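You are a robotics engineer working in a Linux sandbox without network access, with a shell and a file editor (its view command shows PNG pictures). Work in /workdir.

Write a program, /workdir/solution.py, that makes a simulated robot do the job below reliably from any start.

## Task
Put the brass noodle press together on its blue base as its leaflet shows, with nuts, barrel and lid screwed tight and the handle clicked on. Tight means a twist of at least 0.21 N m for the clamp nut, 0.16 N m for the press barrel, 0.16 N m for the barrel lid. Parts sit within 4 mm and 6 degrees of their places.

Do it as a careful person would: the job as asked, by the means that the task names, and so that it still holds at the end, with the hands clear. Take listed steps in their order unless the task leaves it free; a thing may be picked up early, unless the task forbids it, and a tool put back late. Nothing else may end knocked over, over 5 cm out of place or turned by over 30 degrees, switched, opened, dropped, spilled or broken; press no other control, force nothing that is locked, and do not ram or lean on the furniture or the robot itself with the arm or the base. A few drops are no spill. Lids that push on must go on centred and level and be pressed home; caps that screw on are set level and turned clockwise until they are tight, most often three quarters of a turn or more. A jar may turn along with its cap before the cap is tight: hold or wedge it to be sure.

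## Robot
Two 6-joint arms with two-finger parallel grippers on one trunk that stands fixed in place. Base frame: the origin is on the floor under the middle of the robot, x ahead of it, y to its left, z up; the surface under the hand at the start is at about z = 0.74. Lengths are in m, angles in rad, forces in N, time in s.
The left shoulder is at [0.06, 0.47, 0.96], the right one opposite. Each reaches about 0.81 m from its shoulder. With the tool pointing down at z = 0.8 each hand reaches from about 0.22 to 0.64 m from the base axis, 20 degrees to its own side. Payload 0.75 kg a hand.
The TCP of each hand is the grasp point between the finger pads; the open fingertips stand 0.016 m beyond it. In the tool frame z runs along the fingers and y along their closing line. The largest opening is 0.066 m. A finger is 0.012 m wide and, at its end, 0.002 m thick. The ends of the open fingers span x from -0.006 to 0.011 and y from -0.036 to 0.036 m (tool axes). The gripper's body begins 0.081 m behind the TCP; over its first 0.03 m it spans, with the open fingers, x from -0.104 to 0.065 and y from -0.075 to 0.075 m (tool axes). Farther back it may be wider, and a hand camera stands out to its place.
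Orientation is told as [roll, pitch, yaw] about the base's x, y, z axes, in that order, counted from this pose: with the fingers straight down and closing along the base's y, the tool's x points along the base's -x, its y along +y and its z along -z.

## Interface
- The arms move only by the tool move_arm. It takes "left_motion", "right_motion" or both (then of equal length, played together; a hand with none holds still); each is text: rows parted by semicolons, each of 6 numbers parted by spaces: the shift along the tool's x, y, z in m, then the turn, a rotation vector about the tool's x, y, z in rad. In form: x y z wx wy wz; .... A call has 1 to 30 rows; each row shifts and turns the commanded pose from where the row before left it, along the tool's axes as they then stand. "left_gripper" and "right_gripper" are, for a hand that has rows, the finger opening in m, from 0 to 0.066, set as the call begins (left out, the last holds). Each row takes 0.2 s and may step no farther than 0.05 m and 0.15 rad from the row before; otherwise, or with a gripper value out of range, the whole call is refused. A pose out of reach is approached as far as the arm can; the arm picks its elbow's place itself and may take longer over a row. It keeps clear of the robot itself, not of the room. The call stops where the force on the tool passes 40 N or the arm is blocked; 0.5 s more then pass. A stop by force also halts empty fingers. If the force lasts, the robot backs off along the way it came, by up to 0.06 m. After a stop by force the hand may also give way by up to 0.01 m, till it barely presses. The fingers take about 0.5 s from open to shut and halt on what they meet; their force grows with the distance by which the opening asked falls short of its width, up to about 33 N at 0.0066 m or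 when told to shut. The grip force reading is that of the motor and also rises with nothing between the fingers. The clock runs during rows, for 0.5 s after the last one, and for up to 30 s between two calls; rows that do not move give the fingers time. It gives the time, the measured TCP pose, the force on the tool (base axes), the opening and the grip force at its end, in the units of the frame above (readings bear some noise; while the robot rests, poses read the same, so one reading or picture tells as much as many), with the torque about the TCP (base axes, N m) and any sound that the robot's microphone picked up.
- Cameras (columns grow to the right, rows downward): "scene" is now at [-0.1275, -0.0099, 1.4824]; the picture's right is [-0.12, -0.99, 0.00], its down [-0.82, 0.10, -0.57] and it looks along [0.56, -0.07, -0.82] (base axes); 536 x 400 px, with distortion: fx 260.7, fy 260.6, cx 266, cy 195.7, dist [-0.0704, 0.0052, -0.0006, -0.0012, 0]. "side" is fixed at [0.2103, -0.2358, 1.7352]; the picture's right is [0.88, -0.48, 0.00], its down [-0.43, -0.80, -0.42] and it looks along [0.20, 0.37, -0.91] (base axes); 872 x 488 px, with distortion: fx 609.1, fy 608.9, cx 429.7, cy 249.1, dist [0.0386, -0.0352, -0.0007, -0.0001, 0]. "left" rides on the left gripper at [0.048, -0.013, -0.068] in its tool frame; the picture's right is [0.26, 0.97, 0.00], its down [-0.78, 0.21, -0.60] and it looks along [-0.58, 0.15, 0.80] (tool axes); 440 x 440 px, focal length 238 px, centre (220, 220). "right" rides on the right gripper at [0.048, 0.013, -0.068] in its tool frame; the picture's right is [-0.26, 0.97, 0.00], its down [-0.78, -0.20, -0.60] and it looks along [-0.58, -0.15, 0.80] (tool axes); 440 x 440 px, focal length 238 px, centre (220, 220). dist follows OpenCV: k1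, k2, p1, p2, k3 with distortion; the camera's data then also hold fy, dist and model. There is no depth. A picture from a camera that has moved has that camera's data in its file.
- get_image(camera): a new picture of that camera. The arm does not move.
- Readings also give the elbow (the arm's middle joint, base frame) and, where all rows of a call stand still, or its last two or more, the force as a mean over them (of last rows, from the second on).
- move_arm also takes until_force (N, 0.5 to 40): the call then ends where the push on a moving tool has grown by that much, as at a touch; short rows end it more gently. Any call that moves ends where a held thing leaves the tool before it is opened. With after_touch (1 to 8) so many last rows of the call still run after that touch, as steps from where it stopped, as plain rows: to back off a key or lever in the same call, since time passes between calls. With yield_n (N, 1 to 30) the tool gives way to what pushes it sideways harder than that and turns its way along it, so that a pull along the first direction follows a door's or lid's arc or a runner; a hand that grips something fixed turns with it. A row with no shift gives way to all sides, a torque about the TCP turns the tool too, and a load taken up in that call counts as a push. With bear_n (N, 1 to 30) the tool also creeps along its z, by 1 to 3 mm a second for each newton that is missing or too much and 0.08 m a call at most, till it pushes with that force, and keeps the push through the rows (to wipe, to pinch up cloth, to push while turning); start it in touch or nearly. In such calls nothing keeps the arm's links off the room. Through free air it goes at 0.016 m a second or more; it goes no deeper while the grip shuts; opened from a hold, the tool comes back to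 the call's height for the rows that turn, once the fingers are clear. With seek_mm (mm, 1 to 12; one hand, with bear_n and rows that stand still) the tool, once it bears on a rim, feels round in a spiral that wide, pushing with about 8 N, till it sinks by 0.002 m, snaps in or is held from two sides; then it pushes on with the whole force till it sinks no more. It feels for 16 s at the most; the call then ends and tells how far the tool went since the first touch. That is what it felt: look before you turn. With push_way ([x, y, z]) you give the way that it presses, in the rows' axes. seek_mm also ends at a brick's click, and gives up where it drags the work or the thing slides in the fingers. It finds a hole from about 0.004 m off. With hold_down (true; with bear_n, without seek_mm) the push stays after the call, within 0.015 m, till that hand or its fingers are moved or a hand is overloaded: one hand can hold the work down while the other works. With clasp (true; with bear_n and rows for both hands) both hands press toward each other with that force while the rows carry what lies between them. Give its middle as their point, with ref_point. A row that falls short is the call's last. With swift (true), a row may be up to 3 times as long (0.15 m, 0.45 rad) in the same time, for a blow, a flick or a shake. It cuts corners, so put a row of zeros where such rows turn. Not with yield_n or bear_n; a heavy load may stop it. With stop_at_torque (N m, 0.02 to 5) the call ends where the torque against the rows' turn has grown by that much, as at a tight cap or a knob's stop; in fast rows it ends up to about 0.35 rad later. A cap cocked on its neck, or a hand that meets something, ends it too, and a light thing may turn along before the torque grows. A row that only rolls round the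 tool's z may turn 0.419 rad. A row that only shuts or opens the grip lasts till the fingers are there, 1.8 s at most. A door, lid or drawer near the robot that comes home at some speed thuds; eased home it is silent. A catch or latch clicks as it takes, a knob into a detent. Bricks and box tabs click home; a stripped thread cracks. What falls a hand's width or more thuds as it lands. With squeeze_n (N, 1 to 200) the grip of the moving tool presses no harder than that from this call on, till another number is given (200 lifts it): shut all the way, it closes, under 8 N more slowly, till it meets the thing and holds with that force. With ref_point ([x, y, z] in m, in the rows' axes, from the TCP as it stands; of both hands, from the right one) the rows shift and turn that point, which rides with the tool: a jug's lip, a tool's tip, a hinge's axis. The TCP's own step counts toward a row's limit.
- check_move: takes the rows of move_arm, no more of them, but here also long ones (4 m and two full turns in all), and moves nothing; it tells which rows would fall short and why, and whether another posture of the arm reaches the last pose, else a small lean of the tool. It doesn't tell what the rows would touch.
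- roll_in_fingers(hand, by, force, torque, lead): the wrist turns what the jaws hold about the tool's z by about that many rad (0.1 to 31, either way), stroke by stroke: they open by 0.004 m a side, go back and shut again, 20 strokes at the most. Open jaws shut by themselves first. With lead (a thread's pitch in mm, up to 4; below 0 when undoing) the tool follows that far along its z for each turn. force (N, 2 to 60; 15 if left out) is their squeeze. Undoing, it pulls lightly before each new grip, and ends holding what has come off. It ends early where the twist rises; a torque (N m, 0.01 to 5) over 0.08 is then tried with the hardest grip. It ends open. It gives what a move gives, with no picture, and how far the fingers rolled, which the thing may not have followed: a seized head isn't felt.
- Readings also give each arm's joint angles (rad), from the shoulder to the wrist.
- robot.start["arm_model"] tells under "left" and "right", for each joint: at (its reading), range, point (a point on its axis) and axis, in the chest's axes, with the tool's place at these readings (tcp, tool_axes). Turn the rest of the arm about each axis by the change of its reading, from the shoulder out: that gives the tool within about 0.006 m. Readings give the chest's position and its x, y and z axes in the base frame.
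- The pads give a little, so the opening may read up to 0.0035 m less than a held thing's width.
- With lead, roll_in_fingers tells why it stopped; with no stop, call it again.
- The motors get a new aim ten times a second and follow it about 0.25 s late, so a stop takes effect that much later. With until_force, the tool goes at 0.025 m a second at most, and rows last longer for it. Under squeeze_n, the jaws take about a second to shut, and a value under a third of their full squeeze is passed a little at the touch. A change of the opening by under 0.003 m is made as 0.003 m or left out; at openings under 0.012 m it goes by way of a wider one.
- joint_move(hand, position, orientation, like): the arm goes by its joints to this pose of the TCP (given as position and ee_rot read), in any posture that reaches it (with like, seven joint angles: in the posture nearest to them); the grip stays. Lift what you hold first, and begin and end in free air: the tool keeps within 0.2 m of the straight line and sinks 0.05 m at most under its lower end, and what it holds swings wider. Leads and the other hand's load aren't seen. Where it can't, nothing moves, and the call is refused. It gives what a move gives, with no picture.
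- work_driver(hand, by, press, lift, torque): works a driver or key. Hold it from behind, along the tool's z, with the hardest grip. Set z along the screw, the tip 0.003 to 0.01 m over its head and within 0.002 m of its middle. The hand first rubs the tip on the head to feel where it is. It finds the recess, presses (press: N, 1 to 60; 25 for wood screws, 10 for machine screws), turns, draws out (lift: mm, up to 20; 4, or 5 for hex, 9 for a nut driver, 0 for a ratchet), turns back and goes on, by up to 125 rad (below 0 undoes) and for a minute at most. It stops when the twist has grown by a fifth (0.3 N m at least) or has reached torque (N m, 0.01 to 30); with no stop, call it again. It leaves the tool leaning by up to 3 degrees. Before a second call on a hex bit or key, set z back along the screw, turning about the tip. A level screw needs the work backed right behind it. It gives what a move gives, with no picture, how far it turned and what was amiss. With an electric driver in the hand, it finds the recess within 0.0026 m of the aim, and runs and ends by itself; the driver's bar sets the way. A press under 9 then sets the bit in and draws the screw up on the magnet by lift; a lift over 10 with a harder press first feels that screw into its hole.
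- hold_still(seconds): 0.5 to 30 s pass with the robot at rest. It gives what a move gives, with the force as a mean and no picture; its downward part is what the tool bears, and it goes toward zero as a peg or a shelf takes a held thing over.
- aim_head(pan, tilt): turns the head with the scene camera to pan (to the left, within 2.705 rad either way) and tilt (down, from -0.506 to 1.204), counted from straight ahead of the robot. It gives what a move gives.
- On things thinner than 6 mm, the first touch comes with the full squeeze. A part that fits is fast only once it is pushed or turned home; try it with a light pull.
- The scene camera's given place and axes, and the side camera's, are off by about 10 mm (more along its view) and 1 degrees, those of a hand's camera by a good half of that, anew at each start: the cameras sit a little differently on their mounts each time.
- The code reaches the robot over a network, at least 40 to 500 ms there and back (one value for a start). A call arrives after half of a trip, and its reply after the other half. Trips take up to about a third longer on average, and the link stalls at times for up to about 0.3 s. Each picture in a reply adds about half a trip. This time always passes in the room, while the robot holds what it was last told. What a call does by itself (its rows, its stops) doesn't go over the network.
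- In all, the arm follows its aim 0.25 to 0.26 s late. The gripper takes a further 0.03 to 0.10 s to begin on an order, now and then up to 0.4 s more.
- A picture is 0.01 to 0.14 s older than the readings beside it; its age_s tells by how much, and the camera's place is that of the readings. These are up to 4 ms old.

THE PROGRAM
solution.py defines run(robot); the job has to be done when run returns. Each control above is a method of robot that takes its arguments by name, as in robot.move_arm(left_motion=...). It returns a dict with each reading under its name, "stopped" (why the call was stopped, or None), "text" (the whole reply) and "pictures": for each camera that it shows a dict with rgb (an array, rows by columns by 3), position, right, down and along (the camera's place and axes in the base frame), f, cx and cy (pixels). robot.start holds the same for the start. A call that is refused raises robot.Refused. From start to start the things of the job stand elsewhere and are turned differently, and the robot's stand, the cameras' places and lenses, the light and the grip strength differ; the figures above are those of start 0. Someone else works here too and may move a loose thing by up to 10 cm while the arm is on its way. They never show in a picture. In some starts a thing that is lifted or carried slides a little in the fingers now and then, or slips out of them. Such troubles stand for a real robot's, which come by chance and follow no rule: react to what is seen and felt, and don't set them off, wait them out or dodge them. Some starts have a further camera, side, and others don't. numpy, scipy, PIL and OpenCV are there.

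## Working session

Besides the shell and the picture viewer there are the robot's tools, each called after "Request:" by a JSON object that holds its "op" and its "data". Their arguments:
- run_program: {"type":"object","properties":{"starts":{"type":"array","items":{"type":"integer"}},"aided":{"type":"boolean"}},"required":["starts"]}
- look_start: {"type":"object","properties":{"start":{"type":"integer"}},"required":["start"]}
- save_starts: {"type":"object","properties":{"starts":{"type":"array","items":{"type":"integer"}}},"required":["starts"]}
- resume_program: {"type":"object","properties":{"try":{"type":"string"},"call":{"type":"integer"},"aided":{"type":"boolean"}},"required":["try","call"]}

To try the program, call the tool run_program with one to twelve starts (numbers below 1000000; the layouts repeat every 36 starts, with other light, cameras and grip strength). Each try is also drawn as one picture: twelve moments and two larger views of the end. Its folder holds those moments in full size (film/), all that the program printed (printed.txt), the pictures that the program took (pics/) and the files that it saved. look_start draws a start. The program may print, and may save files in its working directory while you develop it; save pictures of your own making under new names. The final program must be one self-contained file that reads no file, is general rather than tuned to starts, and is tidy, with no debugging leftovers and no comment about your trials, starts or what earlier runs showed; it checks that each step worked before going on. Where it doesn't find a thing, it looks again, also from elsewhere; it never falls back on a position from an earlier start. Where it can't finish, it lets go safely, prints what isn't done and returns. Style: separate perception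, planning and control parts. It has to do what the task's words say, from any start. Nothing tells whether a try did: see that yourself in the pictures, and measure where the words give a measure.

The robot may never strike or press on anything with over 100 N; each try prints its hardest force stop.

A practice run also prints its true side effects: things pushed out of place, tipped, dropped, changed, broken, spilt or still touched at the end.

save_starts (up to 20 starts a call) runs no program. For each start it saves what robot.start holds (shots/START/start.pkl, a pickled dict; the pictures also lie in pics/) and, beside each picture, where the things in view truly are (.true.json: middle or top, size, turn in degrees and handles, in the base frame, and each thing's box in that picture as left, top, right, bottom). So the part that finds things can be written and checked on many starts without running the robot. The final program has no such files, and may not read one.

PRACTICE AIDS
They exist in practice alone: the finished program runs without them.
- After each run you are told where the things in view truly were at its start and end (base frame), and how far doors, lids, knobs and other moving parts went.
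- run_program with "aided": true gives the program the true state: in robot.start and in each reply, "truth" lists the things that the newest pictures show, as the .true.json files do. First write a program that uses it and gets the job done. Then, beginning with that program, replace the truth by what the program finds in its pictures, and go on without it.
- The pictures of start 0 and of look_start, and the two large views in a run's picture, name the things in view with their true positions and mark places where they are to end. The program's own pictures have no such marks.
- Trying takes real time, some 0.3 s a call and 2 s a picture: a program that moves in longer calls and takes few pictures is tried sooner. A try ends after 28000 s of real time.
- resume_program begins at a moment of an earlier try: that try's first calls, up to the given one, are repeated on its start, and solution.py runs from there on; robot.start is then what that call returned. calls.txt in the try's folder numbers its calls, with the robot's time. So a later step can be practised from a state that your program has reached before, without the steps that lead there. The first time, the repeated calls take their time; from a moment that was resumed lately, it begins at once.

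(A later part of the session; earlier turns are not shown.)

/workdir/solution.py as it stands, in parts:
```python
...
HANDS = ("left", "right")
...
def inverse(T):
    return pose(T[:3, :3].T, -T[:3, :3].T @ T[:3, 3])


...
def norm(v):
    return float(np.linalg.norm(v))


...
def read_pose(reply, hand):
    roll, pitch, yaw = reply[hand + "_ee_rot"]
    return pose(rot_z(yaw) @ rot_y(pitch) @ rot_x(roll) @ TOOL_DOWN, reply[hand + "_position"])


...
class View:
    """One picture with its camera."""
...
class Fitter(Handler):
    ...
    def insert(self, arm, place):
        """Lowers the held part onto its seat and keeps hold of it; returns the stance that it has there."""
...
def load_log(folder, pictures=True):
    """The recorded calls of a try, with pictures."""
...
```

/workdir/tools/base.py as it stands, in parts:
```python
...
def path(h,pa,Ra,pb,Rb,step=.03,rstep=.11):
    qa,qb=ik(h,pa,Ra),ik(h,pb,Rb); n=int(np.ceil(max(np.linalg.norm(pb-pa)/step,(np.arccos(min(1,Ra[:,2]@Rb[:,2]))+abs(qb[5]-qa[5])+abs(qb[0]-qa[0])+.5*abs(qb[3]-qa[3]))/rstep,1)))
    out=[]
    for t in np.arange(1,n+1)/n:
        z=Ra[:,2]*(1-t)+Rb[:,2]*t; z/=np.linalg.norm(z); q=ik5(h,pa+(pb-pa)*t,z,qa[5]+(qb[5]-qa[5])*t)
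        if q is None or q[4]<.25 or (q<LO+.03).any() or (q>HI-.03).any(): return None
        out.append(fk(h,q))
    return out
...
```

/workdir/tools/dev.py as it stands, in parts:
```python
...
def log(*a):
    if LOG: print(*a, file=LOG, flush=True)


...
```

```bash
cd /workdir && cut -c1-200 runs/016_start16/dev.txt | sed -n 231,330p
```

```text
404        look r 0.1deg 0.2mm ba:0.81 di:0.74 br:0.47 nu1:0.49 nu2:0.50 di:0.64 ba:0.77
      after inspect w54.7 F[-1 -1 -6] M-0.09 die[ 0.3 -0.4 95.2] lean[-0.3 -0.5]
404 t882  find_missing 
404 t882 fit barrel 
404 t882  find_missing 
404 t882  pick move(barrel right c5.1 tilt33 ->[ 0.291 -0.057] up) 
404 t882   approach move(barrel right c5.1 tilt33 ->[ 0.291 -0.057] up) 0.035 
406        look r 0.2deg 1.0mm ba:0.69 ba:0.72 ha:0.28
409    TROUBLE in pick the fingers came down on something at the barrel 
409   TROUBLE in fit the fingers came down on something at the barrel 
409 t899 clear_hands 
409 t899  let_go right w61.8 F[ 0 -2  3] M0.05
412 t902 fit barrel 
412 t902  find_missing 
412 t902  pick move(barrel right c5.1 tilt33 ->[ 0.291 -0.057] up) 
412 t902   approach move(barrel right c5.1 tilt33 ->[ 0.291 -0.057] up) 0.035 
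414        look r 0.1deg 0.3mm ba:0.67 ba:0.71 ha:0.32
415    TROUBLE in pick the fingers came down on something at the barrel 
415   TROUBLE in fit the fingers came down on something at the barrel 
415 t914 clear_hands 
415 t914  let_go right w61.8 F[ -5 -11   3] M0.11
418 t918 fit barrel 
418 t918  find_missing 
418 t918  pick move(barrel right c5.1 tilt33 ->[ 0.291 -0.057] up) 
418 t918   approach move(barrel right c5.1 tilt33 ->[ 0.291 -0.057] up) 0.035 
420        look r 0.0deg 0.3mm ba:0.70 ba:0.72 ha:0.37
427        look r 0.1deg 0.2mm ba:0.59 ba*0.68
427 t934  put_down right 
429        look r 0.3deg 0.9mm ba:0.73 di:0.69 ba*0.71 ha:0.62
   !! [430] right hand out of reach, approached as far as the arm can: row 4 (row 4: the arm would meet the robot's body; short by 0.006 m and 0.0 rad)
430    TROUBLE in put_down the right hand was stopped w44.2 F[ -3 -14   7] M0.31 barrel[-28.1 149.1  15.8] lean[-0.4 -0.2]
430   TROUBLE in fit the right hand was stopped 
430 t943 clear_hands 
432        look r 0.1deg 0.4mm ba:0.67 di:0.75 ba*0.70 ha:0.63
432 t944  put_down right 
434        look r 0.0deg 0.3mm ba:0.70 di:0.74 ba*0.70 ha:0.64
   !! [435] right hand out of reach, approached as far as the arm can: row 3 (row 3: the arm would meet the robot's body; short by 0.006 m and 0.0 rad)
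435    TROUBLE in put_down the right hand was stopped w44.2 F[ -4 -10   6] M-0.09 barrel[-25.6 147.2  17.9] lean[-0.5  0.3]
437        look r 0.0deg 0.3mm ba:0.69 di:0.75 ba*0.71 ha:0.60
437 t949  put_down right 
439        look r 0.1deg 0.2mm ba:0.69 di:0.76 ba*0.67 ha:0.58
   !! [440] right hand out of reach, approached as far as the arm can: row 3 (row 3: the arm would meet the robot's body; short by 0.005 m and 0.0 rad)
440    TROUBLE in put_down the right hand was stopped w44.2 F[ -1 -10   5] M0.06 barrel[-24.1 145.2  16.4] lean[-0.2  0.1]
442        look r 0.0deg 0.2mm ba:0.68 di:0.78 ba*0.71 ha:0.64
442 t954  put_down right 
444        look r 0.0deg 0.1mm ba:0.68 di:0.76 ba*0.67 ha:0.58
   !! [446] right hand out of reach, approached as far as the arm can: row 1 (row 1: the arm would meet the robot's body; short by 0.023 m and 0.035 rad)
446    TROUBLE in put_down the right hand was stopped w44.2 F[ -1 -13   5] M0.13 barrel[-20.8 145.1  15.3] lean[-0.5 -0.1]
446 t960 fit barrel 
446 t960  find_missing 
446 t960  pick move(barrel right c1.3 tilt15 ->seat) 
446 t960   approach move(barrel right c1.3 tilt15 ->seat) 0.035 
448        look r 0.1deg 0.6mm ba:0.75 di:0.59 br:0.71 nu2:0.60 ba*0.67
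448     TROUBLE in approach the barrel slipped out of the fingers 
448    TROUBLE in pick the barrel slipped out of the fingers 
448   TROUBLE in fit the barrel slipped out of the fingers 
448 t966 clear_hands 
448 t966  let_go right w62.1 F[ 4  8 -2] M-0.08
451 t970 fit barrel 
451 t970  find_missing 
453        look r 0.1deg 0.8mm ba:0.76 di:0.54 br:0.76 nu2:0.59 di:0.70 ba!MISSED0.67 pl:0.70 li:0.76 ha:0.69
455        look r 0.1deg 0.8mm ba:0.60 di:0.68 br:0.72 nu1:0.56 nu2:0.52 di:0.65 ba!MISSED0.67
457        look r 0.2deg 0.8mm ba:0.75 di:0.63 br:0.73 nu1:0.53 di:0.68 ba!MISSED0.67 pl:0.73 li:0.74 ha:0.60
      things base [ 0.437 -0.023  0.794]; dish [ 0.438 -0.023  0.772]; bridge [ 0.438 -0.023  0.834]; nut 1 [ 0.438 -0.101  0.842]; nut 2 [0.436 0.055 0.843]; die [ 0.437 -0.023  0.842]; barrel [ 0.27
457 t979  pick move(barrel right c1.3 tilt15 ->seat) 
457 t979   approach move(barrel right c1.3 tilt15 ->seat) 0.035 
459        look r 0.2deg 0.4mm ba:0.73 di:0.82 ba:0.64
466        look r 0.1deg 0.3mm ba:0.64 di:0.84 ba*0.59
466 t993  insert right 
469        look r 0.1deg 0.2mm ba:0.81 di:0.84 br:0.62 ba*0.65
469 t1002   _pass_gate right barrel 0.111 0.104 
473        look r 0.1deg 0.3mm ba:0.82 di:0.85 br:0.61 ba*0.68
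      after _pass_gate w44.0 F[7 8 0] M-0.07 barrel[ -2.1  -2.3 103.1] lean[0.4 0.3]
      after insert w44.0 F[4 4 1] M0.05
479 t1013  _turn right barrel 2.269 
480 t1017   let_go right w44.2 F[ -8 -14 -12] M0.20
      turned 139 
482 t1020  inspect right barrel 
484        look r 0.3deg 1.3mm ba!MISSED0.82 di:0.53 br:0.66 nu1:0.57 ba:0.67 li:0.73 ha:0.71
      after inspect w62.1 F[ 1 -1 -4] M-0.12 barrel[  0.4  -0.7 100.8] lean[-0.1  0.4]
484 t1021  find_missing 
486        look r 0.2deg 0.8mm ba:0.70 di:0.75 br:0.79 nu1:0.34 nu2:0.61 ba:0.72 pl:0.65 li:0.81
488        look r 0.0deg 0.9mm ba:0.77 di:0.71 br:0.71 nu1:0.44 ba:0.66 ha:0.76
490        look r 0.3deg 0.6mm ba:0.60 di:0.75 br:0.76 nu1:0.54 nu2:0.53 ba:0.69 pl:0.74 li:0.78 ha:0.68
497    TROUBLE in find_missing the blue base is not to be seen 
497   TROUBLE in fit the blue base is not to be seen 
497 t1046 clear_hands 
497 t1046 fit barrel 
497 t1046  find_missing 
503    TROUBLE in find_missing the blue base is not to be seen 
503   TROUBLE in fit the blue base is not to be seen 
503 t1051 clear_hands 
503 t1051 fit barrel 
503 t1051  find_missing 
509    TROUBLE in find_missing the blue base is not to be seen 
509   TROUBLE in fit the blue base is not to be seen 
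509 t1056 clear_hands 
509 t1056 fit barrel 
509 t1056  find_missing 
515    TROUBLE in find_missing the blue base is not to be seen 
```

```bash
cd /workdir && cut -c1-200 runs/016_start20/dev.txt | sed -n 10,100p; echo ------; cut -c1-200 runs/016_start21/dev.txt | sed -n 10,105p
```

```text
      things base [0.433 0.033 0.794]; dish [0.498 0.26  0.755]; bridge [0.294 0.197 0.749]; nut 1 [0.253 0.039 0.747]; nut 2 [0.218 0.312 0.747]; die [ 0.311 -0.221  0.748]; barrel [ 0.428 -0.16   0.
33 t75 fit dish 
33 t75  find_missing 
33 t75  pick move(dish left c0.0 tilt0 ->seat) 
33 t75   approach move(dish left c0.0 tilt0 ->seat) 0.035 
37        look l 0.1deg 0.9mm ba:0.53 di!MISSED0.02
37     TROUBLE in approach the dish is not where it was 
37    TROUBLE in pick the dish is not where it was 
37   TROUBLE in fit the dish is not where it was 
37 t109 clear_hands 
37 t109  let_go left w22.4 F[ 1 -1  3] M0.13
40 t113 fit dish 
40 t113  find_missing 
42        look l 0.1deg 1.1mm ba:0.79 di!MISSED0.02
44        look l 0.2deg 1.0mm ba:0.74 di!MISSED0.02 br:0.74 di:0.65 ba:0.59 pl:0.73
46        look l 0.0deg 0.2mm di!MISSED0.02 br:0.82
      things base [0.433 0.033 0.794]; dish [0.404 0.288 0.755]; bridge [0.294 0.197 0.749]; nut 1 [0.252 0.039 0.747]; nut 2 [0.218 0.312 0.747]; die [ 0.311 -0.221  0.748]; barrel [ 0.428 -0.16   0.
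46 t122  pick move(dish left c0.0 tilt0 ->seat) 
46 t122   approach move(dish left c0.0 tilt0 ->seat) 0.035 
48        look l 0.1deg 0.9mm di:0.77 br:0.57
57        look l 0.1deg 0.3mm ba:0.34 di*0.61 br:0.61
57 t138  insert left 
60        look l 0.1deg 1.1mm ba:0.39 di*0.60
60 t151   _pass_gate left dish 0.021 0.017 
63        look l 0.1deg 0.2mm ba:0.49 di*0.59
      after _pass_gate w1.3 F[-3  5  6] M-0.07 dish[ 1. -1. 18.] lean[-0.1  0.4]
      after insert w1.3 F[-6 10  8] M-0.07
69 t160  let_go left w1.3 F[-6 10  8] M-0.07
71 t162  inspect left dish 
73        look l 0.2deg 1.3mm ba:0.57 di:0.79 ba:0.76 pl:0.50
      after inspect w22.4 F[ 0  1 -5] M-0.02 dish[ 0.6  0.8 17.7] lean[-0.6 -0.3]
73 t163  find_missing 
73 t163 fit bridge 
73 t163  find_missing 
73 t163  pick move(bridge left c0.5 tilt8 ->seat) 
73 t163   approach move(bridge left c0.5 tilt8 ->seat) 0.035 
76        look l 0.3deg 0.7mm ba:0.68 di:0.66 br:0.62 nu1:0.74 ha:0.57
81        look l 0.1deg 0.4mm ba:0.65 di:0.78 br*0.64 nu1:0.73 ha:0.57
81 t178  insert left 
84        look l 0.1deg 0.3mm ba:0.85 di:0.81 br*0.59 nu1:0.67
84 t187   _pass_gate left bridge 0.109 0.102 
86        look l 0.0deg 0.2mm ba:0.86 br*0.59 nu1:0.56
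      after _pass_gate w57.8 F[ 4 -5  0] M0.10 bridge[  0.8   0.5 101.3] lean[-0.2  0.2]
      after insert w57.8 F[-4  4  1] M0.15
92 t197  let_go left w57.8 F[-4  4  1] M0.15
94 t199  inspect left bridge 
96        look l 0.1deg 0.5mm ba:0.80 di:0.77 br:0.56(1.6mm 0.7deg) nu1:0.58
      after inspect w66.0 F[ 0  0 -5] M-0.09 bridge[ 1.1  1.3 85.1] lean[-0.6  0.2]
96 t200  find_missing 
96 t200 fit nut 1 
96 t200  find_missing 
96 t200  pick move(nut 1 right c0.3 tilt0 ->seat) 
96 t200   approach move(nut 1 right c0.3 tilt0 ->seat) 0.035 
101        look r 0.2deg 1.0mm ba:0.55 nu1:0.70
109        look r 0.0deg 0.1mm nu1*0.58 ha:0.54
109 t230  insert right 
111        look r 0.3deg 0.8mm ba!MISSED0.00 br:0.65 nu1*0.52 ba:0.72 ha:0.59
111    TROUBLE in insert the base is not where it was w27.1 F[2 1 3] M0.06 nut 1[-77.8  -0.7 132.4] lean[-1.8  1.6]
111   TROUBLE in fit the base is not where it was 
111 t237 clear_hands 
113        look r 0.1deg 0.4mm ba!MISSED0.00 br:0.67 nu1*0.53 ba:0.71 ha:0.59
115        look r 0.1deg 0.4mm ba!MISSED0.00 br:0.66 nu1*0.54 ba:0.71 ha:0.68
117        look r 0.0deg 0.2mm ba!MISSED0.00 br:0.67 nu1*0.54 ba:0.73 ha:0.64
117 t241 fit nut 1 
117 t241  find_missing 
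121        look l 0.1deg 0.5mm ba:0.58 di:0.77 br:0.70 nu1*0.00 ba:0.63 pl:0.74 ha:0.56
123        look l 0.2deg 1.6mm ba:0.76 di:0.66 br:0.68 nu1*0.00 di:0.65 ba:0.59 ha:0.47
125        look l 0.2deg 0.5mm ba:0.60 di:0.78 br:0.74 nu1*0.00
132    TROUBLE in find_missing the blue base is not to be seen 
132   TROUBLE in fit the blue base is not to be seen 
132 t277 clear_hands 
------
      things base [0.411 0.127 0.794]; dish [0.456 0.337 0.755]; bridge [0.273 0.328 0.749]; nut 1 [0.282 0.074 0.747]; nut 2 [ 0.522 -0.187  0.748]; die [ 0.284 -0.161  0.748]; barrel [ 0.396 -0.065 
33 t76 fit dish 
33 t76  find_missing 
33 t76  pick move(dish left c0.0 tilt0 ->seat) 
33 t76   approach move(dish left c0.0 tilt0 ->seat) 0.035 
37        look l 0.1deg 0.5mm di:0.71
42        look l 0.0deg 0.0mm di*0.63
42 t115  insert left 
44        look l 0.1deg 0.3mm ba:0.51 di*0.69(11.6mm 0.7deg)
44 t124   _pass_gate left dish 0.021 0.017 
47        look l 0.1deg 0.6mm ba:0.51 di*0.70
      after _pass_gate w1.3 F[ 1 -1  4] M0.01 dish[ 0.6 -0.4 15.8] lean[0.1 0.3]
      after insert w1.3 F[-7  7  4] M-0.11
53 t133  let_go left w1.3 F[-7  7  4] M-0.11
55 t135  inspect left dish 
57        look l 0.0deg 0.6mm ba:0.58 di:0.71 pl:0.75
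      after inspect w22.2 F[ 0  0 -5] M0.02 dish[ 0.6 -0.6 17. ] lean[-0.7 -0.5]
57 t136  find_missing 
57 t136 fit bridge 
57 t136  find_missing 
57 t136  pick move(bridge left c0.6 tilt7 ->seat) 
57 t136   approach move(bridge left c0.6 tilt7 ->seat) 0.035 
60        look l 0.2deg 0.6mm ba:0.65 di:0.77 br:0.64 nu1:0.70 ha:0.61
65        look l 0.1deg 0.2mm ba!MISSED0.65 di:0.82 br*0.63 nu1:0.70
65    TROUBLE in pick the base is not where it was 
65   TROUBLE in fit the base is not where it was 
65 t152 clear_hands 
67        look l 0.0deg 0.3mm ba:0.53(3.6mm 1.6deg) di:0.39 br*0.63 nu1:0.71
67 t154  put_down left 
69        look l 0.1deg 0.2mm ba:0.51 di:0.58 br*0.64 nu1:0.72
71 t160   let_go left w57.6 F[-5  3  7] M-0.06
75        look l 0.1deg 0.5mm ba:0.52 di:0.49 br:0.65 nu1:0.73 ba:0.60 ha:0.62
      after put_down w65.9 F[ 0  1 -6] M0.05
75 t164 fit bridge 
75 t164  find_missing 
75 t164  pick move(bridge left c0.6 tilt7 ->seat) 
75 t164   approach move(bridge left c0.6 tilt7 ->seat) 0.035 
77        look l 0.1deg 0.4mm ba:0.51 di:0.50 br:0.64 nu1:0.72 ha:0.59
83        look l 0.1deg 0.3mm ba:0.52 di:0.53 br*0.62 nu1:0.70
83 t173  insert left 
86        look l 0.2deg 0.5mm ba:0.48 di:0.41 br*0.59 nu1:0.71 nu2:0.70 ba:0.61 li:0.76
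86 t183   _pass_gate left bridge 0.109 0.102 
90        look l 0.1deg 0.5mm ba:0.42 di:0.52 br*0.60 nu1:0.73 nu2:0.71 ba:0.65 li:0.77
94 t193    _wiggle left bridge 0.1055 w57.6 F[ 3 -3 14] M-0.04 bridge[ -0.   -0.8 109.8] lean[0.1 0.2]
102      TROUBLE in _wiggle the bridge does not go onto its seat w57.6 F[ 6 -9  7] M0.26 bridge[ -2.3  -2.1 109.2] lean[0.6 0.4]
102     TROUBLE in _pass_gate the bridge does not go onto its seat w57.6 F[ 6 -9  7] M0.26 bridge[ -2.3  -2.1 109.2] lean[0.6 0.4]
102    TROUBLE in insert the bridge does not go onto its seat w57.6 F[ 6 -9  7] M0.26 bridge[ -2.3  -2.1 109.2] lean[0.6 0.4]
102   TROUBLE in fit the bridge does not go onto its seat 
102 t208 clear_hands 
104        look l 0.1deg 0.4mm ba:0.48 di:0.49 br*0.60 nu1:0.69 nu2:0.69 ba:0.64 li:0.74
104 t209  put_down left 
106        look l 0.4deg 1.6mm ba:0.40 di:0.57 br*0.65 nu1:0.74 ba:0.73 ha:0.61
108 t220   let_go left w57.6 F[-4  5  9] M0.17
112        look l 0.2deg 0.7mm ba:0.37 di:0.52 br:0.62 nu1:0.76 ba:0.74 ha:0.63
      after put_down w65.9 F[ 0  1 -4] M0.04
112 t224 fit bridge 
112 t224  find_missing 
112 t224  pick move(bridge left c0.3 tilt0 ->seat) 
112 t224   approach move(bridge left c0.3 tilt0 ->seat) 0.035 
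114        look l 0.1deg 0.3mm ba:0.41 di:0.57 br:0.65 nu1:0.77 nu2:0.51 di:0.53 ba:0.71 ha:0.60
120        look l 0.1deg 0.6mm ba:0.44 di:0.60 br*0.65 nu1:0.72 nu2:0.51 di:0.57 ba:0.71 ha:0.63
120 t233  insert left 
122        look l 0.3deg 1.2mm ba:0.50 di:0.31 br*0.61 nu1:0.72 nu2:0.74 ba:0.63 li:0.78
122 t240   _pass_gate left bridge 0.109 0.102 
124        look l 0.0deg 0.2mm ba:0.50 di:0.37 br*0.61 nu1:0.72 nu2:0.75 ba:0.59 li:0.77
129 t249    _wiggle left bridge 0.1055 w57.6 F[ 1 -2 12] M0.04 bridge[  0.3   0.9 110.4] lean[ 0. -0.]
137      TROUBLE in _wiggle the bridge does not go onto its seat w57.6 F[-2  0  3] M0.22 bridge[ -2.   -1.3 110.1] lean[0.2 0.1]
137     TROUBLE in _pass_gate the bridge does not go onto its seat w57.6 F[-2  0  3] M0.22 bridge[ -2.   -1.3 110.1] lean[0.2 0.1]
137    TROUBLE in insert the bridge does not go onto its seat w57.6 F[-2  0  3] M0.22 bridge[ -2.   -1.3 110.1] lean[0.2 0.1]
137   TROUBLE in fit the bridge does not go onto its seat 
137 t264 clear_hands 
139        look l 0.0deg 0.5mm ba:0.52 di:0.43 br*0.61 nu1:0.71 nu2:0.72 ba:0.63 li:0.78
139 t265  put_down left 
141        look l 0.3deg 1.4mm ba:0.51 br*0.36(2.3mm 1.9deg) nu2:0.62 ba:0.50 pl:0.69 li:0.68
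143 t274   let_go left w57.6 F[-2  2  7] M0.00
147        look l 0.1deg 0.5mm ba:0.47 br:0.66(1.5mm 1.1deg) nu2:0.63 ba:0.44 pl:0.64 li:0.61
      after put_down w65.9 F[ 1  0 -5] M-0.02
147 t278 fit bridge 
147 t278  find_missing 
147 t278  pick move(bridge left c0.3 tilt0 ->seat) 
147 t278   approach move(bridge left c0.3 tilt0 ->seat) 0.035 
149        look l 0.1deg 0.3mm ba:0.52 br:0.65 nu2:0.65 ba:0.47 pl:0.64 li:0.69
151    TROUBLE in pick the fingers came down on something at the bridge 
151   TROUBLE in fit the fingers came down on something at the bridge 
151 t283 clear_hands 
151 t283  let_go left w65.9 F[ 1 -1  3] M-0.03
154 t287 fit bridge 
154 t287  find_missing 
154 t287  pick move(bridge left c0.3 tilt0 ->seat) 
154 t287   approach move(bridge left c0.3 tilt0 ->seat) 0.035 
156        look l 0.0deg 0.3mm ba:0.53 br:0.65 nu2:0.62 ba:0.46 pl:0.66 li:0.63
158    TROUBLE in pick the fingers came down on something at the bridge 
158   TROUBLE in fit the fingers came down on something at the bridge 
158 t291 clear_hands 
158 t291  let_go left w65.9 F[-9  4  3] M0.08
161 t295 fit bridge 
```

```bash
cd /workdir && cat tools/mont.py; python3 tools/mont.py v/m.jpg 3 1.0 runs/016_start16/ov0484.jpg runs/016_start20/ov0111.jpg runs/016_start21/ov0065.jpg runs/016_start16/ov0046.jpg runs/016_start21/ov0044.jpg runs/016_start21/ov0149.jpg
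```

```text
import sys,cv2,numpy as np
def mont(files,out,cols,scale=1.0,label=True):
    ims=[cv2.imread(f) if isinstance(f,str) else f for f in files]
    h=max(i.shape[0] for i in ims); w=max(i.shape[1] for i in ims)
    rows=(len(ims)+cols-1)//cols
    M=np.zeros((rows*h,cols*w,3),np.uint8)
    for k,i in enumerate(ims):
        i=i.copy()
        if label and isinstance(files[k],str): cv2.putText(i,'/'.join(files[k].split('/')[-3:])[-40:],(2,12),0,0.4,(0,255,255),1)
        M[k//cols*h:k//cols*h+i.shape[0],k%cols*w:k%cols*w+i.shape[1]]=i
    if scale!=1: M=cv2.resize(M,None,fx=scale,fy=scale,interpolation=cv2.INTER_CUBIC if scale>1 else cv2.INTER_AREA)
    cv2.imwrite(out,M)
if __name__=='__main__':
    mont(sys.argv[4:],sys.argv[1],int(sys.argv[2]),float(sys.argv[3]))
```

View /workdir/v/m.jpg

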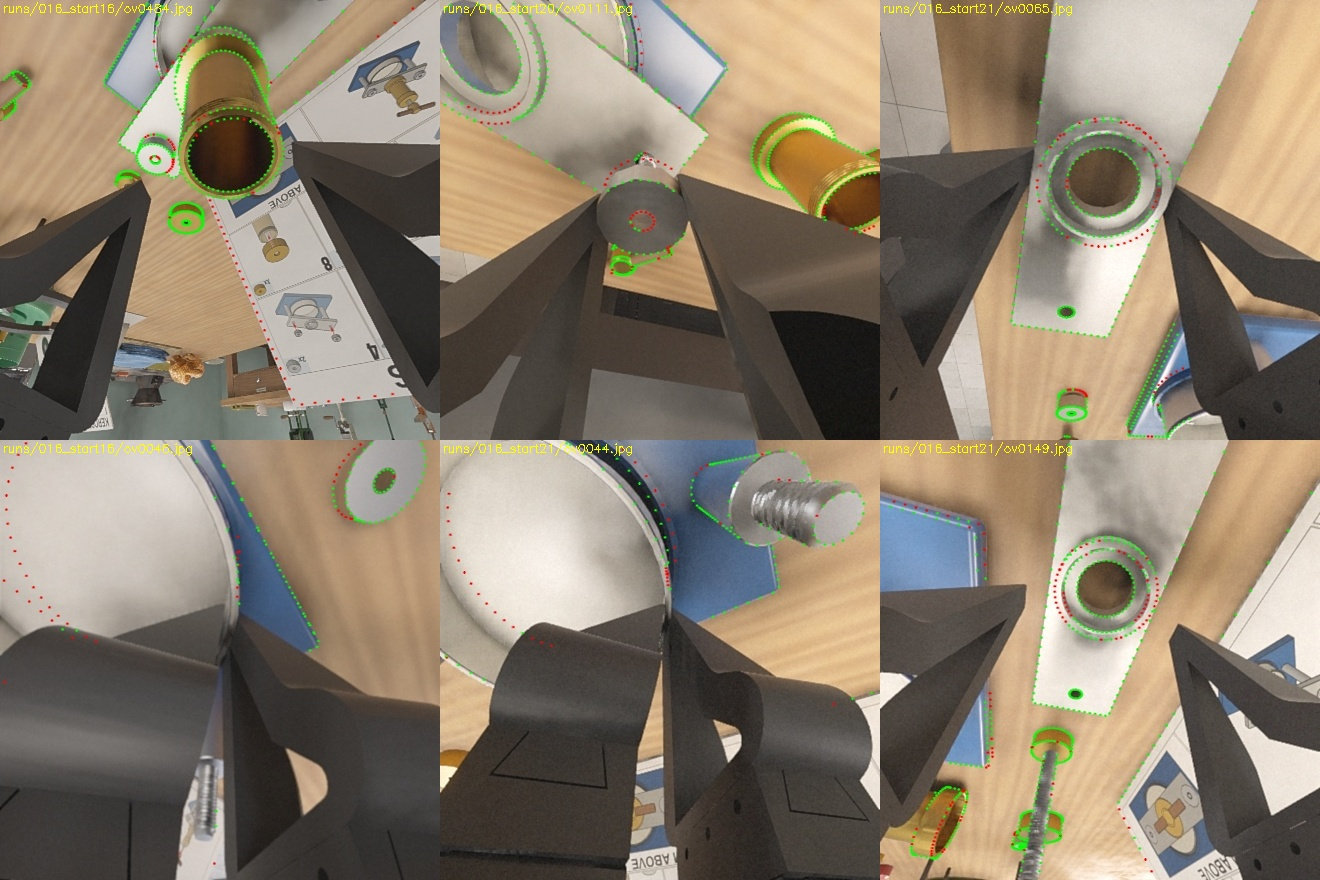

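```bash
cd /workdir && python3 tools/mont.py v/m.jpg 4 0.9 runs/016_start16/ov0043.jpg runs/016_start16/ov0046.jpg runs/016_start16/ov0050.jpg runs/016_start16/ov0065.jpg runs/016_start21/ov0042.jpg runs/016_start21/ov0044.jpg runs/016_start21/ov0047.jpg runs/016_start16/ov0085.jpg; ls runs/016_start16 | grep -v ov0; head -5 runs/016_start16/calls.txt
```

```text
calls.txt
dev.txt
film
film.png
log.pkl
pics
printed.txt
solution.py
1 7.0 s move_arm
2 10.6 s move_arm
3 11.8 s aim_head
4 11.9 s get_image
5 18.4 s move_arm
```

View /workdir/v/m.jpg

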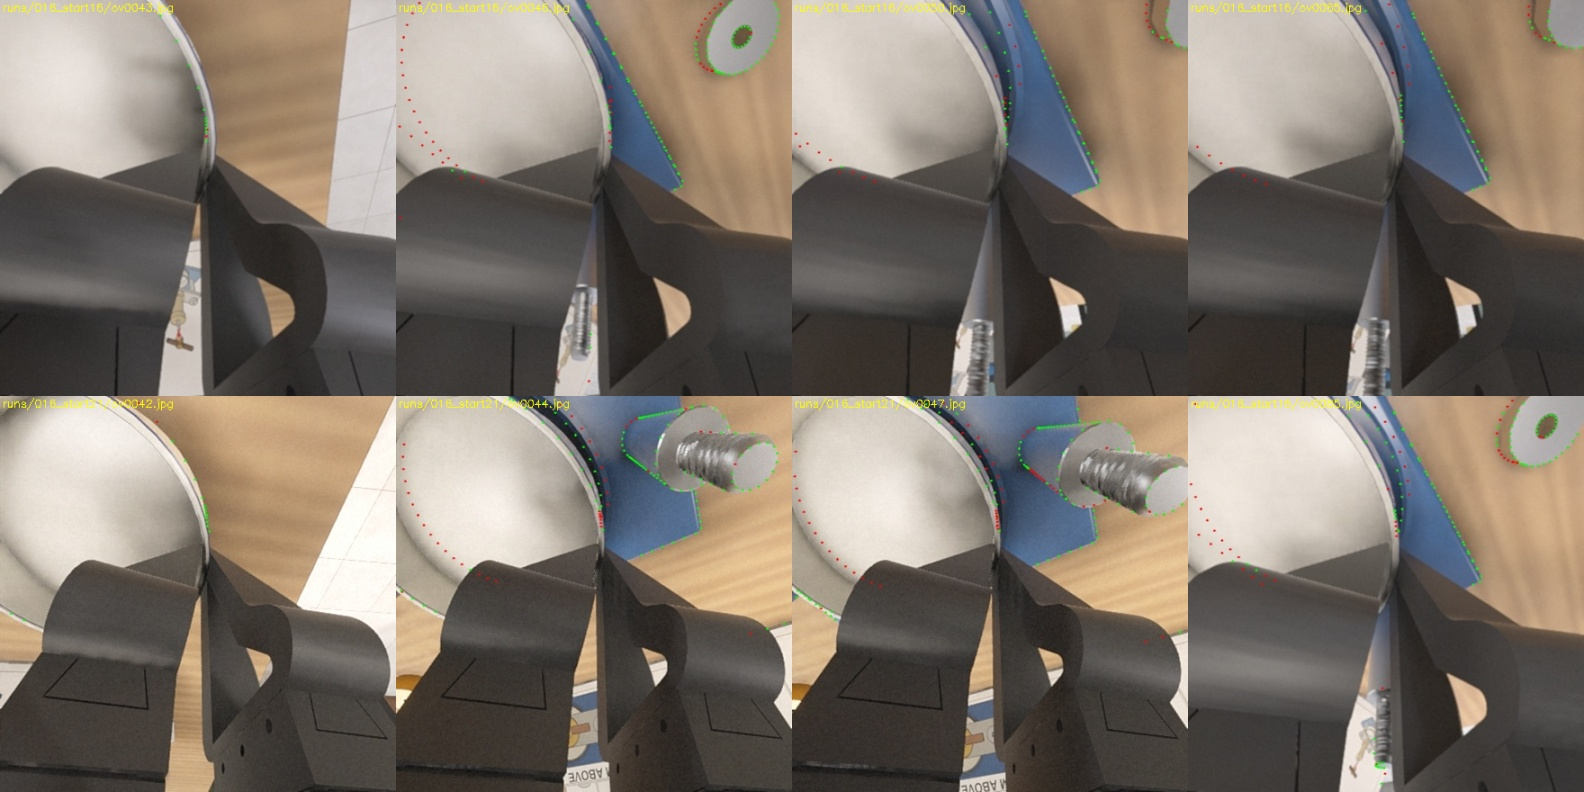

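```bash
cd /workdir && cat > tools/calls.py <<'EOF'
"""usage: calls.py folder first last : brief listing of calls"""
import sys,pickle,numpy as np
np.set_printoptions(precision=4,suppress=True,linewidth=200)
f=open(sys.argv[1]+'/log.pkl','rb'); pickle.load(f); n=0
while n<int(sys.argv[3]):
    try: name,kw,r=pickle.load(f)
    except EOFError: break
    n+=1
    if n<int(sys.argv[2]): continue
    if name!='move_arm': print(n,name); continue
    h='left' if 'left_motion' in kw else 'right'
    rows=np.array([[float(v) for v in x.split()] for x in kw[h+'_motion'].split(';')])
    print(n,h[0],len(rows),'rows sum',(rows.sum(0)[:3]*1000).round(1),rows.sum(0)[3:].round(3),{k:v for k,v in kw.items() if 'motion' not in k},'->',np.array(r[h+'_position']),'F',np.round(r[h+'_contact_force']),'M',r[h+'_torque'][2],'w',r[h+'_width'],'q',np.round(r[h+'_joint angles'],2) if len(sys.argv)>4 else '',r['stopped'] or '',r.get('heard',''))
EOF
python3 tools/calls.py runs/016_start16 256 270; echo; python3 tools/calls.py runs/016_start16 405 425; echo; python3 tools/calls.py runs/016_start21 148 158; python3 tools/calls.py runs/016_start16 130 134 q;  python3 tools/calls.py runs/016_start16 428 430 q
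```

```text
256 l 30 rows sum [-361.8 -145.4  218.2] [0.182 0.114 1.632] {'left_gripper': 0.044} -> [0.3601 0.0749 0.9581] F [-9. 10. -2.] M 0.09 w 0.044 q   
257 l 10 rows sum [-59.6  -9.5 169.4] [0.046 0.022 0.26 ] {'left_gripper': 0.044} -> [0.3239 0.0159 0.7971] F [ 1. -2.  2.] M 0.04 w 0.044 q   
258 get_image
259 l 1 rows sum [-4.  -2.4 -8.5] [-0.021 -0.002 -0.01 ] {} -> [0.3213 0.018  0.7928] F [ 6. -8. -3.] M -0.03 w 0.044 q   
260 l 1 rows sum [-4.  -1.6 -4.1] [-0.007 -0.005  0.015] {} -> [0.3164 0.0156 0.7926] F [ 5. -7. -4.] M -0.06 w 0.044 q   
261 l 5 rows sum [ 7.1  4.8 37.5] [ 0.008  0.003 -0.014] {} -> [0.3198 0.0131 0.7716] F [ 1. -1.  2.] M -0.02 w 0.044 q   
262 l 1 rows sum [-3.8  1.8 -6.6] [-0.013 -0.006  0.001] {} -> [0.3195 0.0122 0.7716] F [-4.  5.  1.] M 0.04 w 0.044 q   
263 l 3 rows sum [0. 0. 0.] [0. 0. 0.] {'left_gripper': 0.044} -> [0.3196 0.0122 0.7716] F [-3.  5. -0.] M 0.1 w 0.044 q   
264 l 3 rows sum [ -4.    1.4 -41.7] [-0.013 -0.009 -0.003] {} -> [0.3189 0.0131 0.8005] F [ 2. -1. -4.] M -0.05 w 0.044 q   
265 l 1 rows sum [ 7.5 -5.9 16.7] [0.036 0.016 0.01 ] {'left_gripper': 0.044} -> [0.3193 0.0147 0.8004] F [ 2. -5.  2.] M 0.08 w 0.044 q   
266 get_image
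267 l 6 rows sum [-3.3  1.1 35.9] [-0.006  0.01  -0.005] {} -> [0.3207 0.0169 0.7647] F [-3.  6.  3.] M -0.09 w 0.044 q   
268 l 1 rows sum [-4.9  1.4  0.2] [-0.005 -0.012 -0.003] {} -> [0.3184 0.0145 0.7621] F [-6. 12.  2.] M -0.14 w 0.044 q   
269 l 3 rows sum [0. 0. 0.] [0. 0. 0.] {'left_gripper': 0.0} -> [0.3179 0.0131 0.7621] F [-6. 11.  3.] M -0.01 w 0.029 q   
270 l 3 rows sum [ -2.    2.1 -40.2] [-0.014 -0.012 -0.008] {} -> [0.3169 0.0136 0.7846] F [-0.  0. -5.] M -0.11 w 0.029 q   

405 r 19 rows sum [-95.2 105.   67. ] [-0.457  0.288  1.406] {'right_gripper': 0.062} -> [ 0.3084 -0.0615  0.8176] F [1. 2. 4.] M 0.11 w 0.0618 q   
406 get_image
407 r 1 rows sum [ 2.6 -2.1 -2.4] [-0.012  0.005  0.008] {} -> [ 0.3063 -0.064   0.8166] F [ -7. -14.   3.] M 0.11 w 0.0618 q   
408 r 1 rows sum [ 4.4 -2.5 -3.7] [-0.002 -0.01   0.006] {} -> [ 0.308  -0.0659  0.8129] F [ 7. 15. -3.] M 0.07 w 0.0618 q   
409 r 6 rows sum [-24.8   1.7  32.1] [ 0.007 -0.003 -0.001] {} -> [ 0.3104 -0.0625  0.7834] F [-0. -2.  3.] M 0.05 w 0.0618 q   
410 r 1 rows sum [ 2.4  0.1 -1.8] [-0.001  0.002 -0.004] {} -> [ 0.3104 -0.0625  0.7832] F [2. 3. 1.] M 0.07 w 0.0618 q   
411 r 3 rows sum [0. 0. 0.] [0. 0. 0.] {'right_gripper': 0.062} -> [ 0.3103 -0.0627  0.783 ] F [2. 4. 2.] M 0.07 w 0.0618 q   
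412 r 3 rows sum [ 20.   -3.1 -35.6] [ 0.006 -0.01  -0.   ] {} -> [ 0.3086 -0.067   0.8089] F [-1. -0. -4.] M -0.08 w 0.0618 q   
413 r 1 rows sum [-0.5  2.8  1.3] [-0.003 -0.003 -0.01 ] {'right_gripper': 0.062} -> [ 0.3084 -0.065   0.8113] F [ 7. 15. -4.] M -0.1 w 0.0618 q   
414 get_image
415 r 5 rows sum [-22.   -0.8  32.5] [0.004 0.005 0.008] {} -> [ 0.3105 -0.0628  0.7837] F [ -5. -11.   3.] M 0.11 w 0.0618 q   
416 r 1 rows sum [ 2.6 -0.4 -1.7] [-0.002  0.002 -0.003] {} -> [ 0.3105 -0.0627  0.7836] F [ 0. -1.  0.] M 0.08 w 0.0618 q   
417 r 3 rows sum [0. 0. 0.] [0. 0. 0.] {'right_gripper': 0.062} -> [ 0.3105 -0.0627  0.7836] F [-0. -1.  0.] M 0.04 w 0.0618 q   
418 r 3 rows sum [ 19.8  -3.2 -36.1] [ 0.006 -0.014 -0.   ] {} -> [ 0.3091 -0.065   0.8128] F [-0.  1. -4.] M -0.06 w 0.0618 q   
419 r 1 rows sum [-4.2  3.3  9.4] [-0.008  0.019  0.006] {'right_gripper': 0.062} -> [ 0.3098 -0.0642  0.8168] F [ -7. -14.   2.] M 0.13 w 0.0618 q   
420 get_image
421 r 1 rows sum [0.6 1.5 0.3] [-0.     0.009 -0.016] {} -> [ 0.3096 -0.0648  0.8173] F [ -4. -10.   2.] M -0.04 w 0.0618 q   
422 r 6 rows sum [-22.1   1.2  34.6] [-0.002 -0.001  0.007] {} -> [ 0.3085 -0.0665  0.7766] F [ -6. -13.   4.] M -0.06 w 0.0618 q   
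423 r 1 rows sum [-1.6  0.  -0.5] [ 0.007 -0.004  0.002] {} -> [ 0.3092 -0.064   0.7754] F [ -6. -14.   2.] M 0.16 w 0.0618 q   
424 r 1 rows sum [ 5.3 -0.1 -3.4] [0.001 0.002 0.003] {} -> [ 0.3091 -0.0654  0.7748] F [ 6. 11. -4.] M 0.11 w 0.0618 q   
425 r 3 rows sum [0. 0. 0.] [0. 0. 0.] {'right_gripper': 0.0} -> [ 0.3086 -0.0669  0.7739] F [ 8. 15.  1.] M 0.1 w 0.0442 q   

148 l 2 rows sum [ 4.3 -4.3  5.8] [ 0.005 -0.03  -0.005] {'left_gripper': 0.066} -> [0.5314 0.2052 0.7925] F [13. -8. -4.] M 0.08 w 0.0659 q   
149 get_image
150 l 1 rows sum [1.5 2.4 2.3] [-0.001 -0.    -0.   ] {} -> [0.5325 0.2066 0.7926] F [ 2. -2. -2.] M 0.07 w 0.0659 q   
151 l 5 rows sum [ 1.2 -2.7 39.3] [ 0.01   0.008 -0.004] {} -> [0.5343 0.2058 0.7654] F [ 1. -1.  3.] M -0.03 w 0.0659 q   
152 l 1 rows sum [-1.4  0.  -4.2] [-0.003 -0.003  0.002] {} -> [0.534  0.2061 0.7649] F [ 5. -2.  1.] M -0.1 w 0.0659 q   
153 l 3 rows sum [0. 0. 0.] [0. 0. 0.] {'left_gripper': 0.066} -> [0.5338 0.2064 0.7648] F [ 1. -1.  1.] M -0.08 w 0.0659 q   
154 l 3 rows sum [ -2.    2.8 -41.3] [-0.012 -0.006 -0.005] {} -> [0.5308 0.2078 0.7913] F [-0.  0. -5.] M -0.15 w 0.0659 q   
155 l 1 rows sum [-1.6  2.6 -1.4] [-0.013 -0.006  0.013] {'left_gripper': 0.066} -> [0.5343 0.2061 0.7941] F [ 5. -3. -4.] M 0.1 w 0.0659 q   
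156 get_image
157 l 1 rows sum [ 3.4 -6.4  6.5] [ 0.028  0.015 -0.013] {} -> [0.5322 0.207  0.7941] F [10. -6. -2.] M -0.03 w 0.0659 q   
158 l 6 rows sum [ 1.6  0.4 39.7] [0.005 0.003 0.006] {} -> [0.5307 0.2082 0.7628] F [-9.  4.  3.] M 0.08 w 0.0659 q   
130 r 5 rows sum [-3.3  1.6 65.6] [-0.001  0.002 -0.001] {'right_gripper': 0.044} -> [ 0.2299 -0.247   0.7947] F [2. 2. 3.] M 0.08 w 0.044 q [ 0.93  0.25  0.    2.27 -0.02  0.76  0.06]  
131 get_image
132 r 1 rows sum [-0.4 -1.8 -4.8] [-0.003 -0.02   0.002] {} -> [ 0.2292 -0.249   0.7934] F [ 3.  6. -4.] M -0.05 w 0.044 q [ 0.93  0.25  0.    2.28 -0.02  0.75  0.06]  
133 r 1 rows sum [-3.  -1.6 -3.2] [ 0.003 -0.006 -0.003] {} -> [ 0.2307 -0.2497  0.7957] F [ 1.  2. -6.] M -0.06 w 0.044 q [ 0.92  0.24  0.    2.28 -0.02  0.75  0.05]  
134 r 5 rows sum [-0.4  4.2 39.8] [0.001 0.022 0.001] {} -> [ 0.2294 -0.2515  0.7792] F [1. 0. 3.] M 0.14 w 0.044 q [ 0.92  0.29  0.    2.29 -0.02  0.7   0.05]  
428 r 25 rows sum [ 34.9  24.2 -40.9] [ 0.259 -0.448  2.54 ] {} -> [ 0.2756 -0.0502  0.8285] F [-1. -7. -1.] M -0.01 w 0.0442 q [ 1.42  0.97  0.    1.16 -0.88  1.7   2.35]  
429 get_image
430 r 4 rows sum [21.5 -0.8 16.3] [ 0.004 -0.025 -0.013] {} -> [ 0.2764 -0.0496  0.814 ] F [ -3. -14.   7.] M 0.31 w 0.0442 q [ 1.42  1.01  0.    1.13 -0.88  1.7   2.35]  
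```

```bash
cd /workdir && cat > v/t1.py <<'EOF'
import sys; sys.path.insert(0,'/workdir')
from solution import *
for run in ('016_start16','016_start21'):
    start,calls=load_log('runs/'+run,False)
    M={h:inverse(read_pose(start,h))@View(start['pictures'][h]).camera for h in HANDS}
    last=start; out=[]
    for i,(n,kw,r) in enumerate(calls):
        if n=='get_image':
            h=kw['camera']
            if h in HANDS:
                p=r['pictures'][h]; c=(read_pose(last,h)@M[h])[:3,3]
                out.append((i+1,norm(c-p['position'])*1000))
        else: last=r
    print(r.keys() if 0 else '',[ (a,round(b,1)) for a,b in out if b>0.25], len(out))
print([k for k in calls[3][2]], [k for k in calls[3][2]['pictures']['scene']])
EOF
python3 v/t1.py
```

```text
 [(6, 1.3), (8, 1.5), (10, 0.3), (12, 0.4), (14, 1.0), (16, 0.3), (19, 0.8), (21, 0.8), (23, 0.7), (25, 0.4), (27, 0.5), (29, 0.5), (31, 0.5), (37, 0.6), (43, 0.4), (46, 0.5), (50, 0.7), (65, 1.0), (67, 0.7), (73, 0.6), (75, 0.6), (83, 0.4), (85, 0.6), (89, 0.6), (99, 0.8), (102, 1.8), (110, 1.0), (113, 0.8), (117, 1.1), (126, 1.1), (131, 0.6), (139, 0.6), (145, 0.9), (153, 0.4), (161, 0.3), (164, 0.6), (168, 0.6), (178, 0.5), (181, 1.1), (192, 0.6), (203, 0.7), (214, 0.7), (225, 0.9), (234, 0.4), (245, 0.8), (252, 0.4), (258, 1.5), (266, 1.4), (271, 1.5), (274, 1.4), (278, 1.4), (294, 1.6), (297, 1.3), (311, 1.4), (322, 1.5), (333, 1.8), (344, 1.6), (355, 1.2), (364, 1.5), (373, 1.8), (378, 0.9), (390, 0.7), (394, 0.6), (404, 0.7), (406, 0.5), (414, 0.3), (420, 0.6), (427, 1.2), (429, 0.8), (432, 0.7), (434, 0.7), (437, 0.9), (439, 0.5), (442, 0.6), (444, 0.6), (448, 0.4), (453, 0.4), (455, 0.8), (457, 0.6), (459, 1.1), (466, 0.4), (469, 0.9), (473, 0.4), (484, 0.3), (486, 0.6), (488, 0.5), (490, 0.7)] 89
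 [(6, 0.6), (8, 1.1), (10, 0.8), (12, 0.3), (14, 0.9), (16, 0.8), (19, 0.6), (21, 0.5), (23, 0.9), (25, 0.3), (27, 0.7), (29, 1.3), (31, 0.4), (33, 0.5), (37, 1.0), (42, 0.3), (44, 0.5), (47, 1.0), (57, 0.5), (60, 1.3), (65, 1.3), (67, 1.4), (69, 1.1), (75, 1.2), (77, 1.4), (83, 1.6), (86, 1.0), (90, 1.2), (104, 1.3), (106, 1.5), (112, 1.2), (114, 1.5), (120, 1.0), (122, 1.6), (124, 1.3), (139, 1.1), (141, 1.3), (147, 1.3), (149, 1.1), (156, 1.1), (163, 1.0), (169, 1.7), (175, 1.2), (183, 1.2), (189, 1.0)] 45
['stopped', 'text', 'taken', 'pictures'] ['position', 'right', 'down', 'along', 'f', 'cx', 'cy', 'fy', 'dist', 'model', 'age_s', 'png']
```

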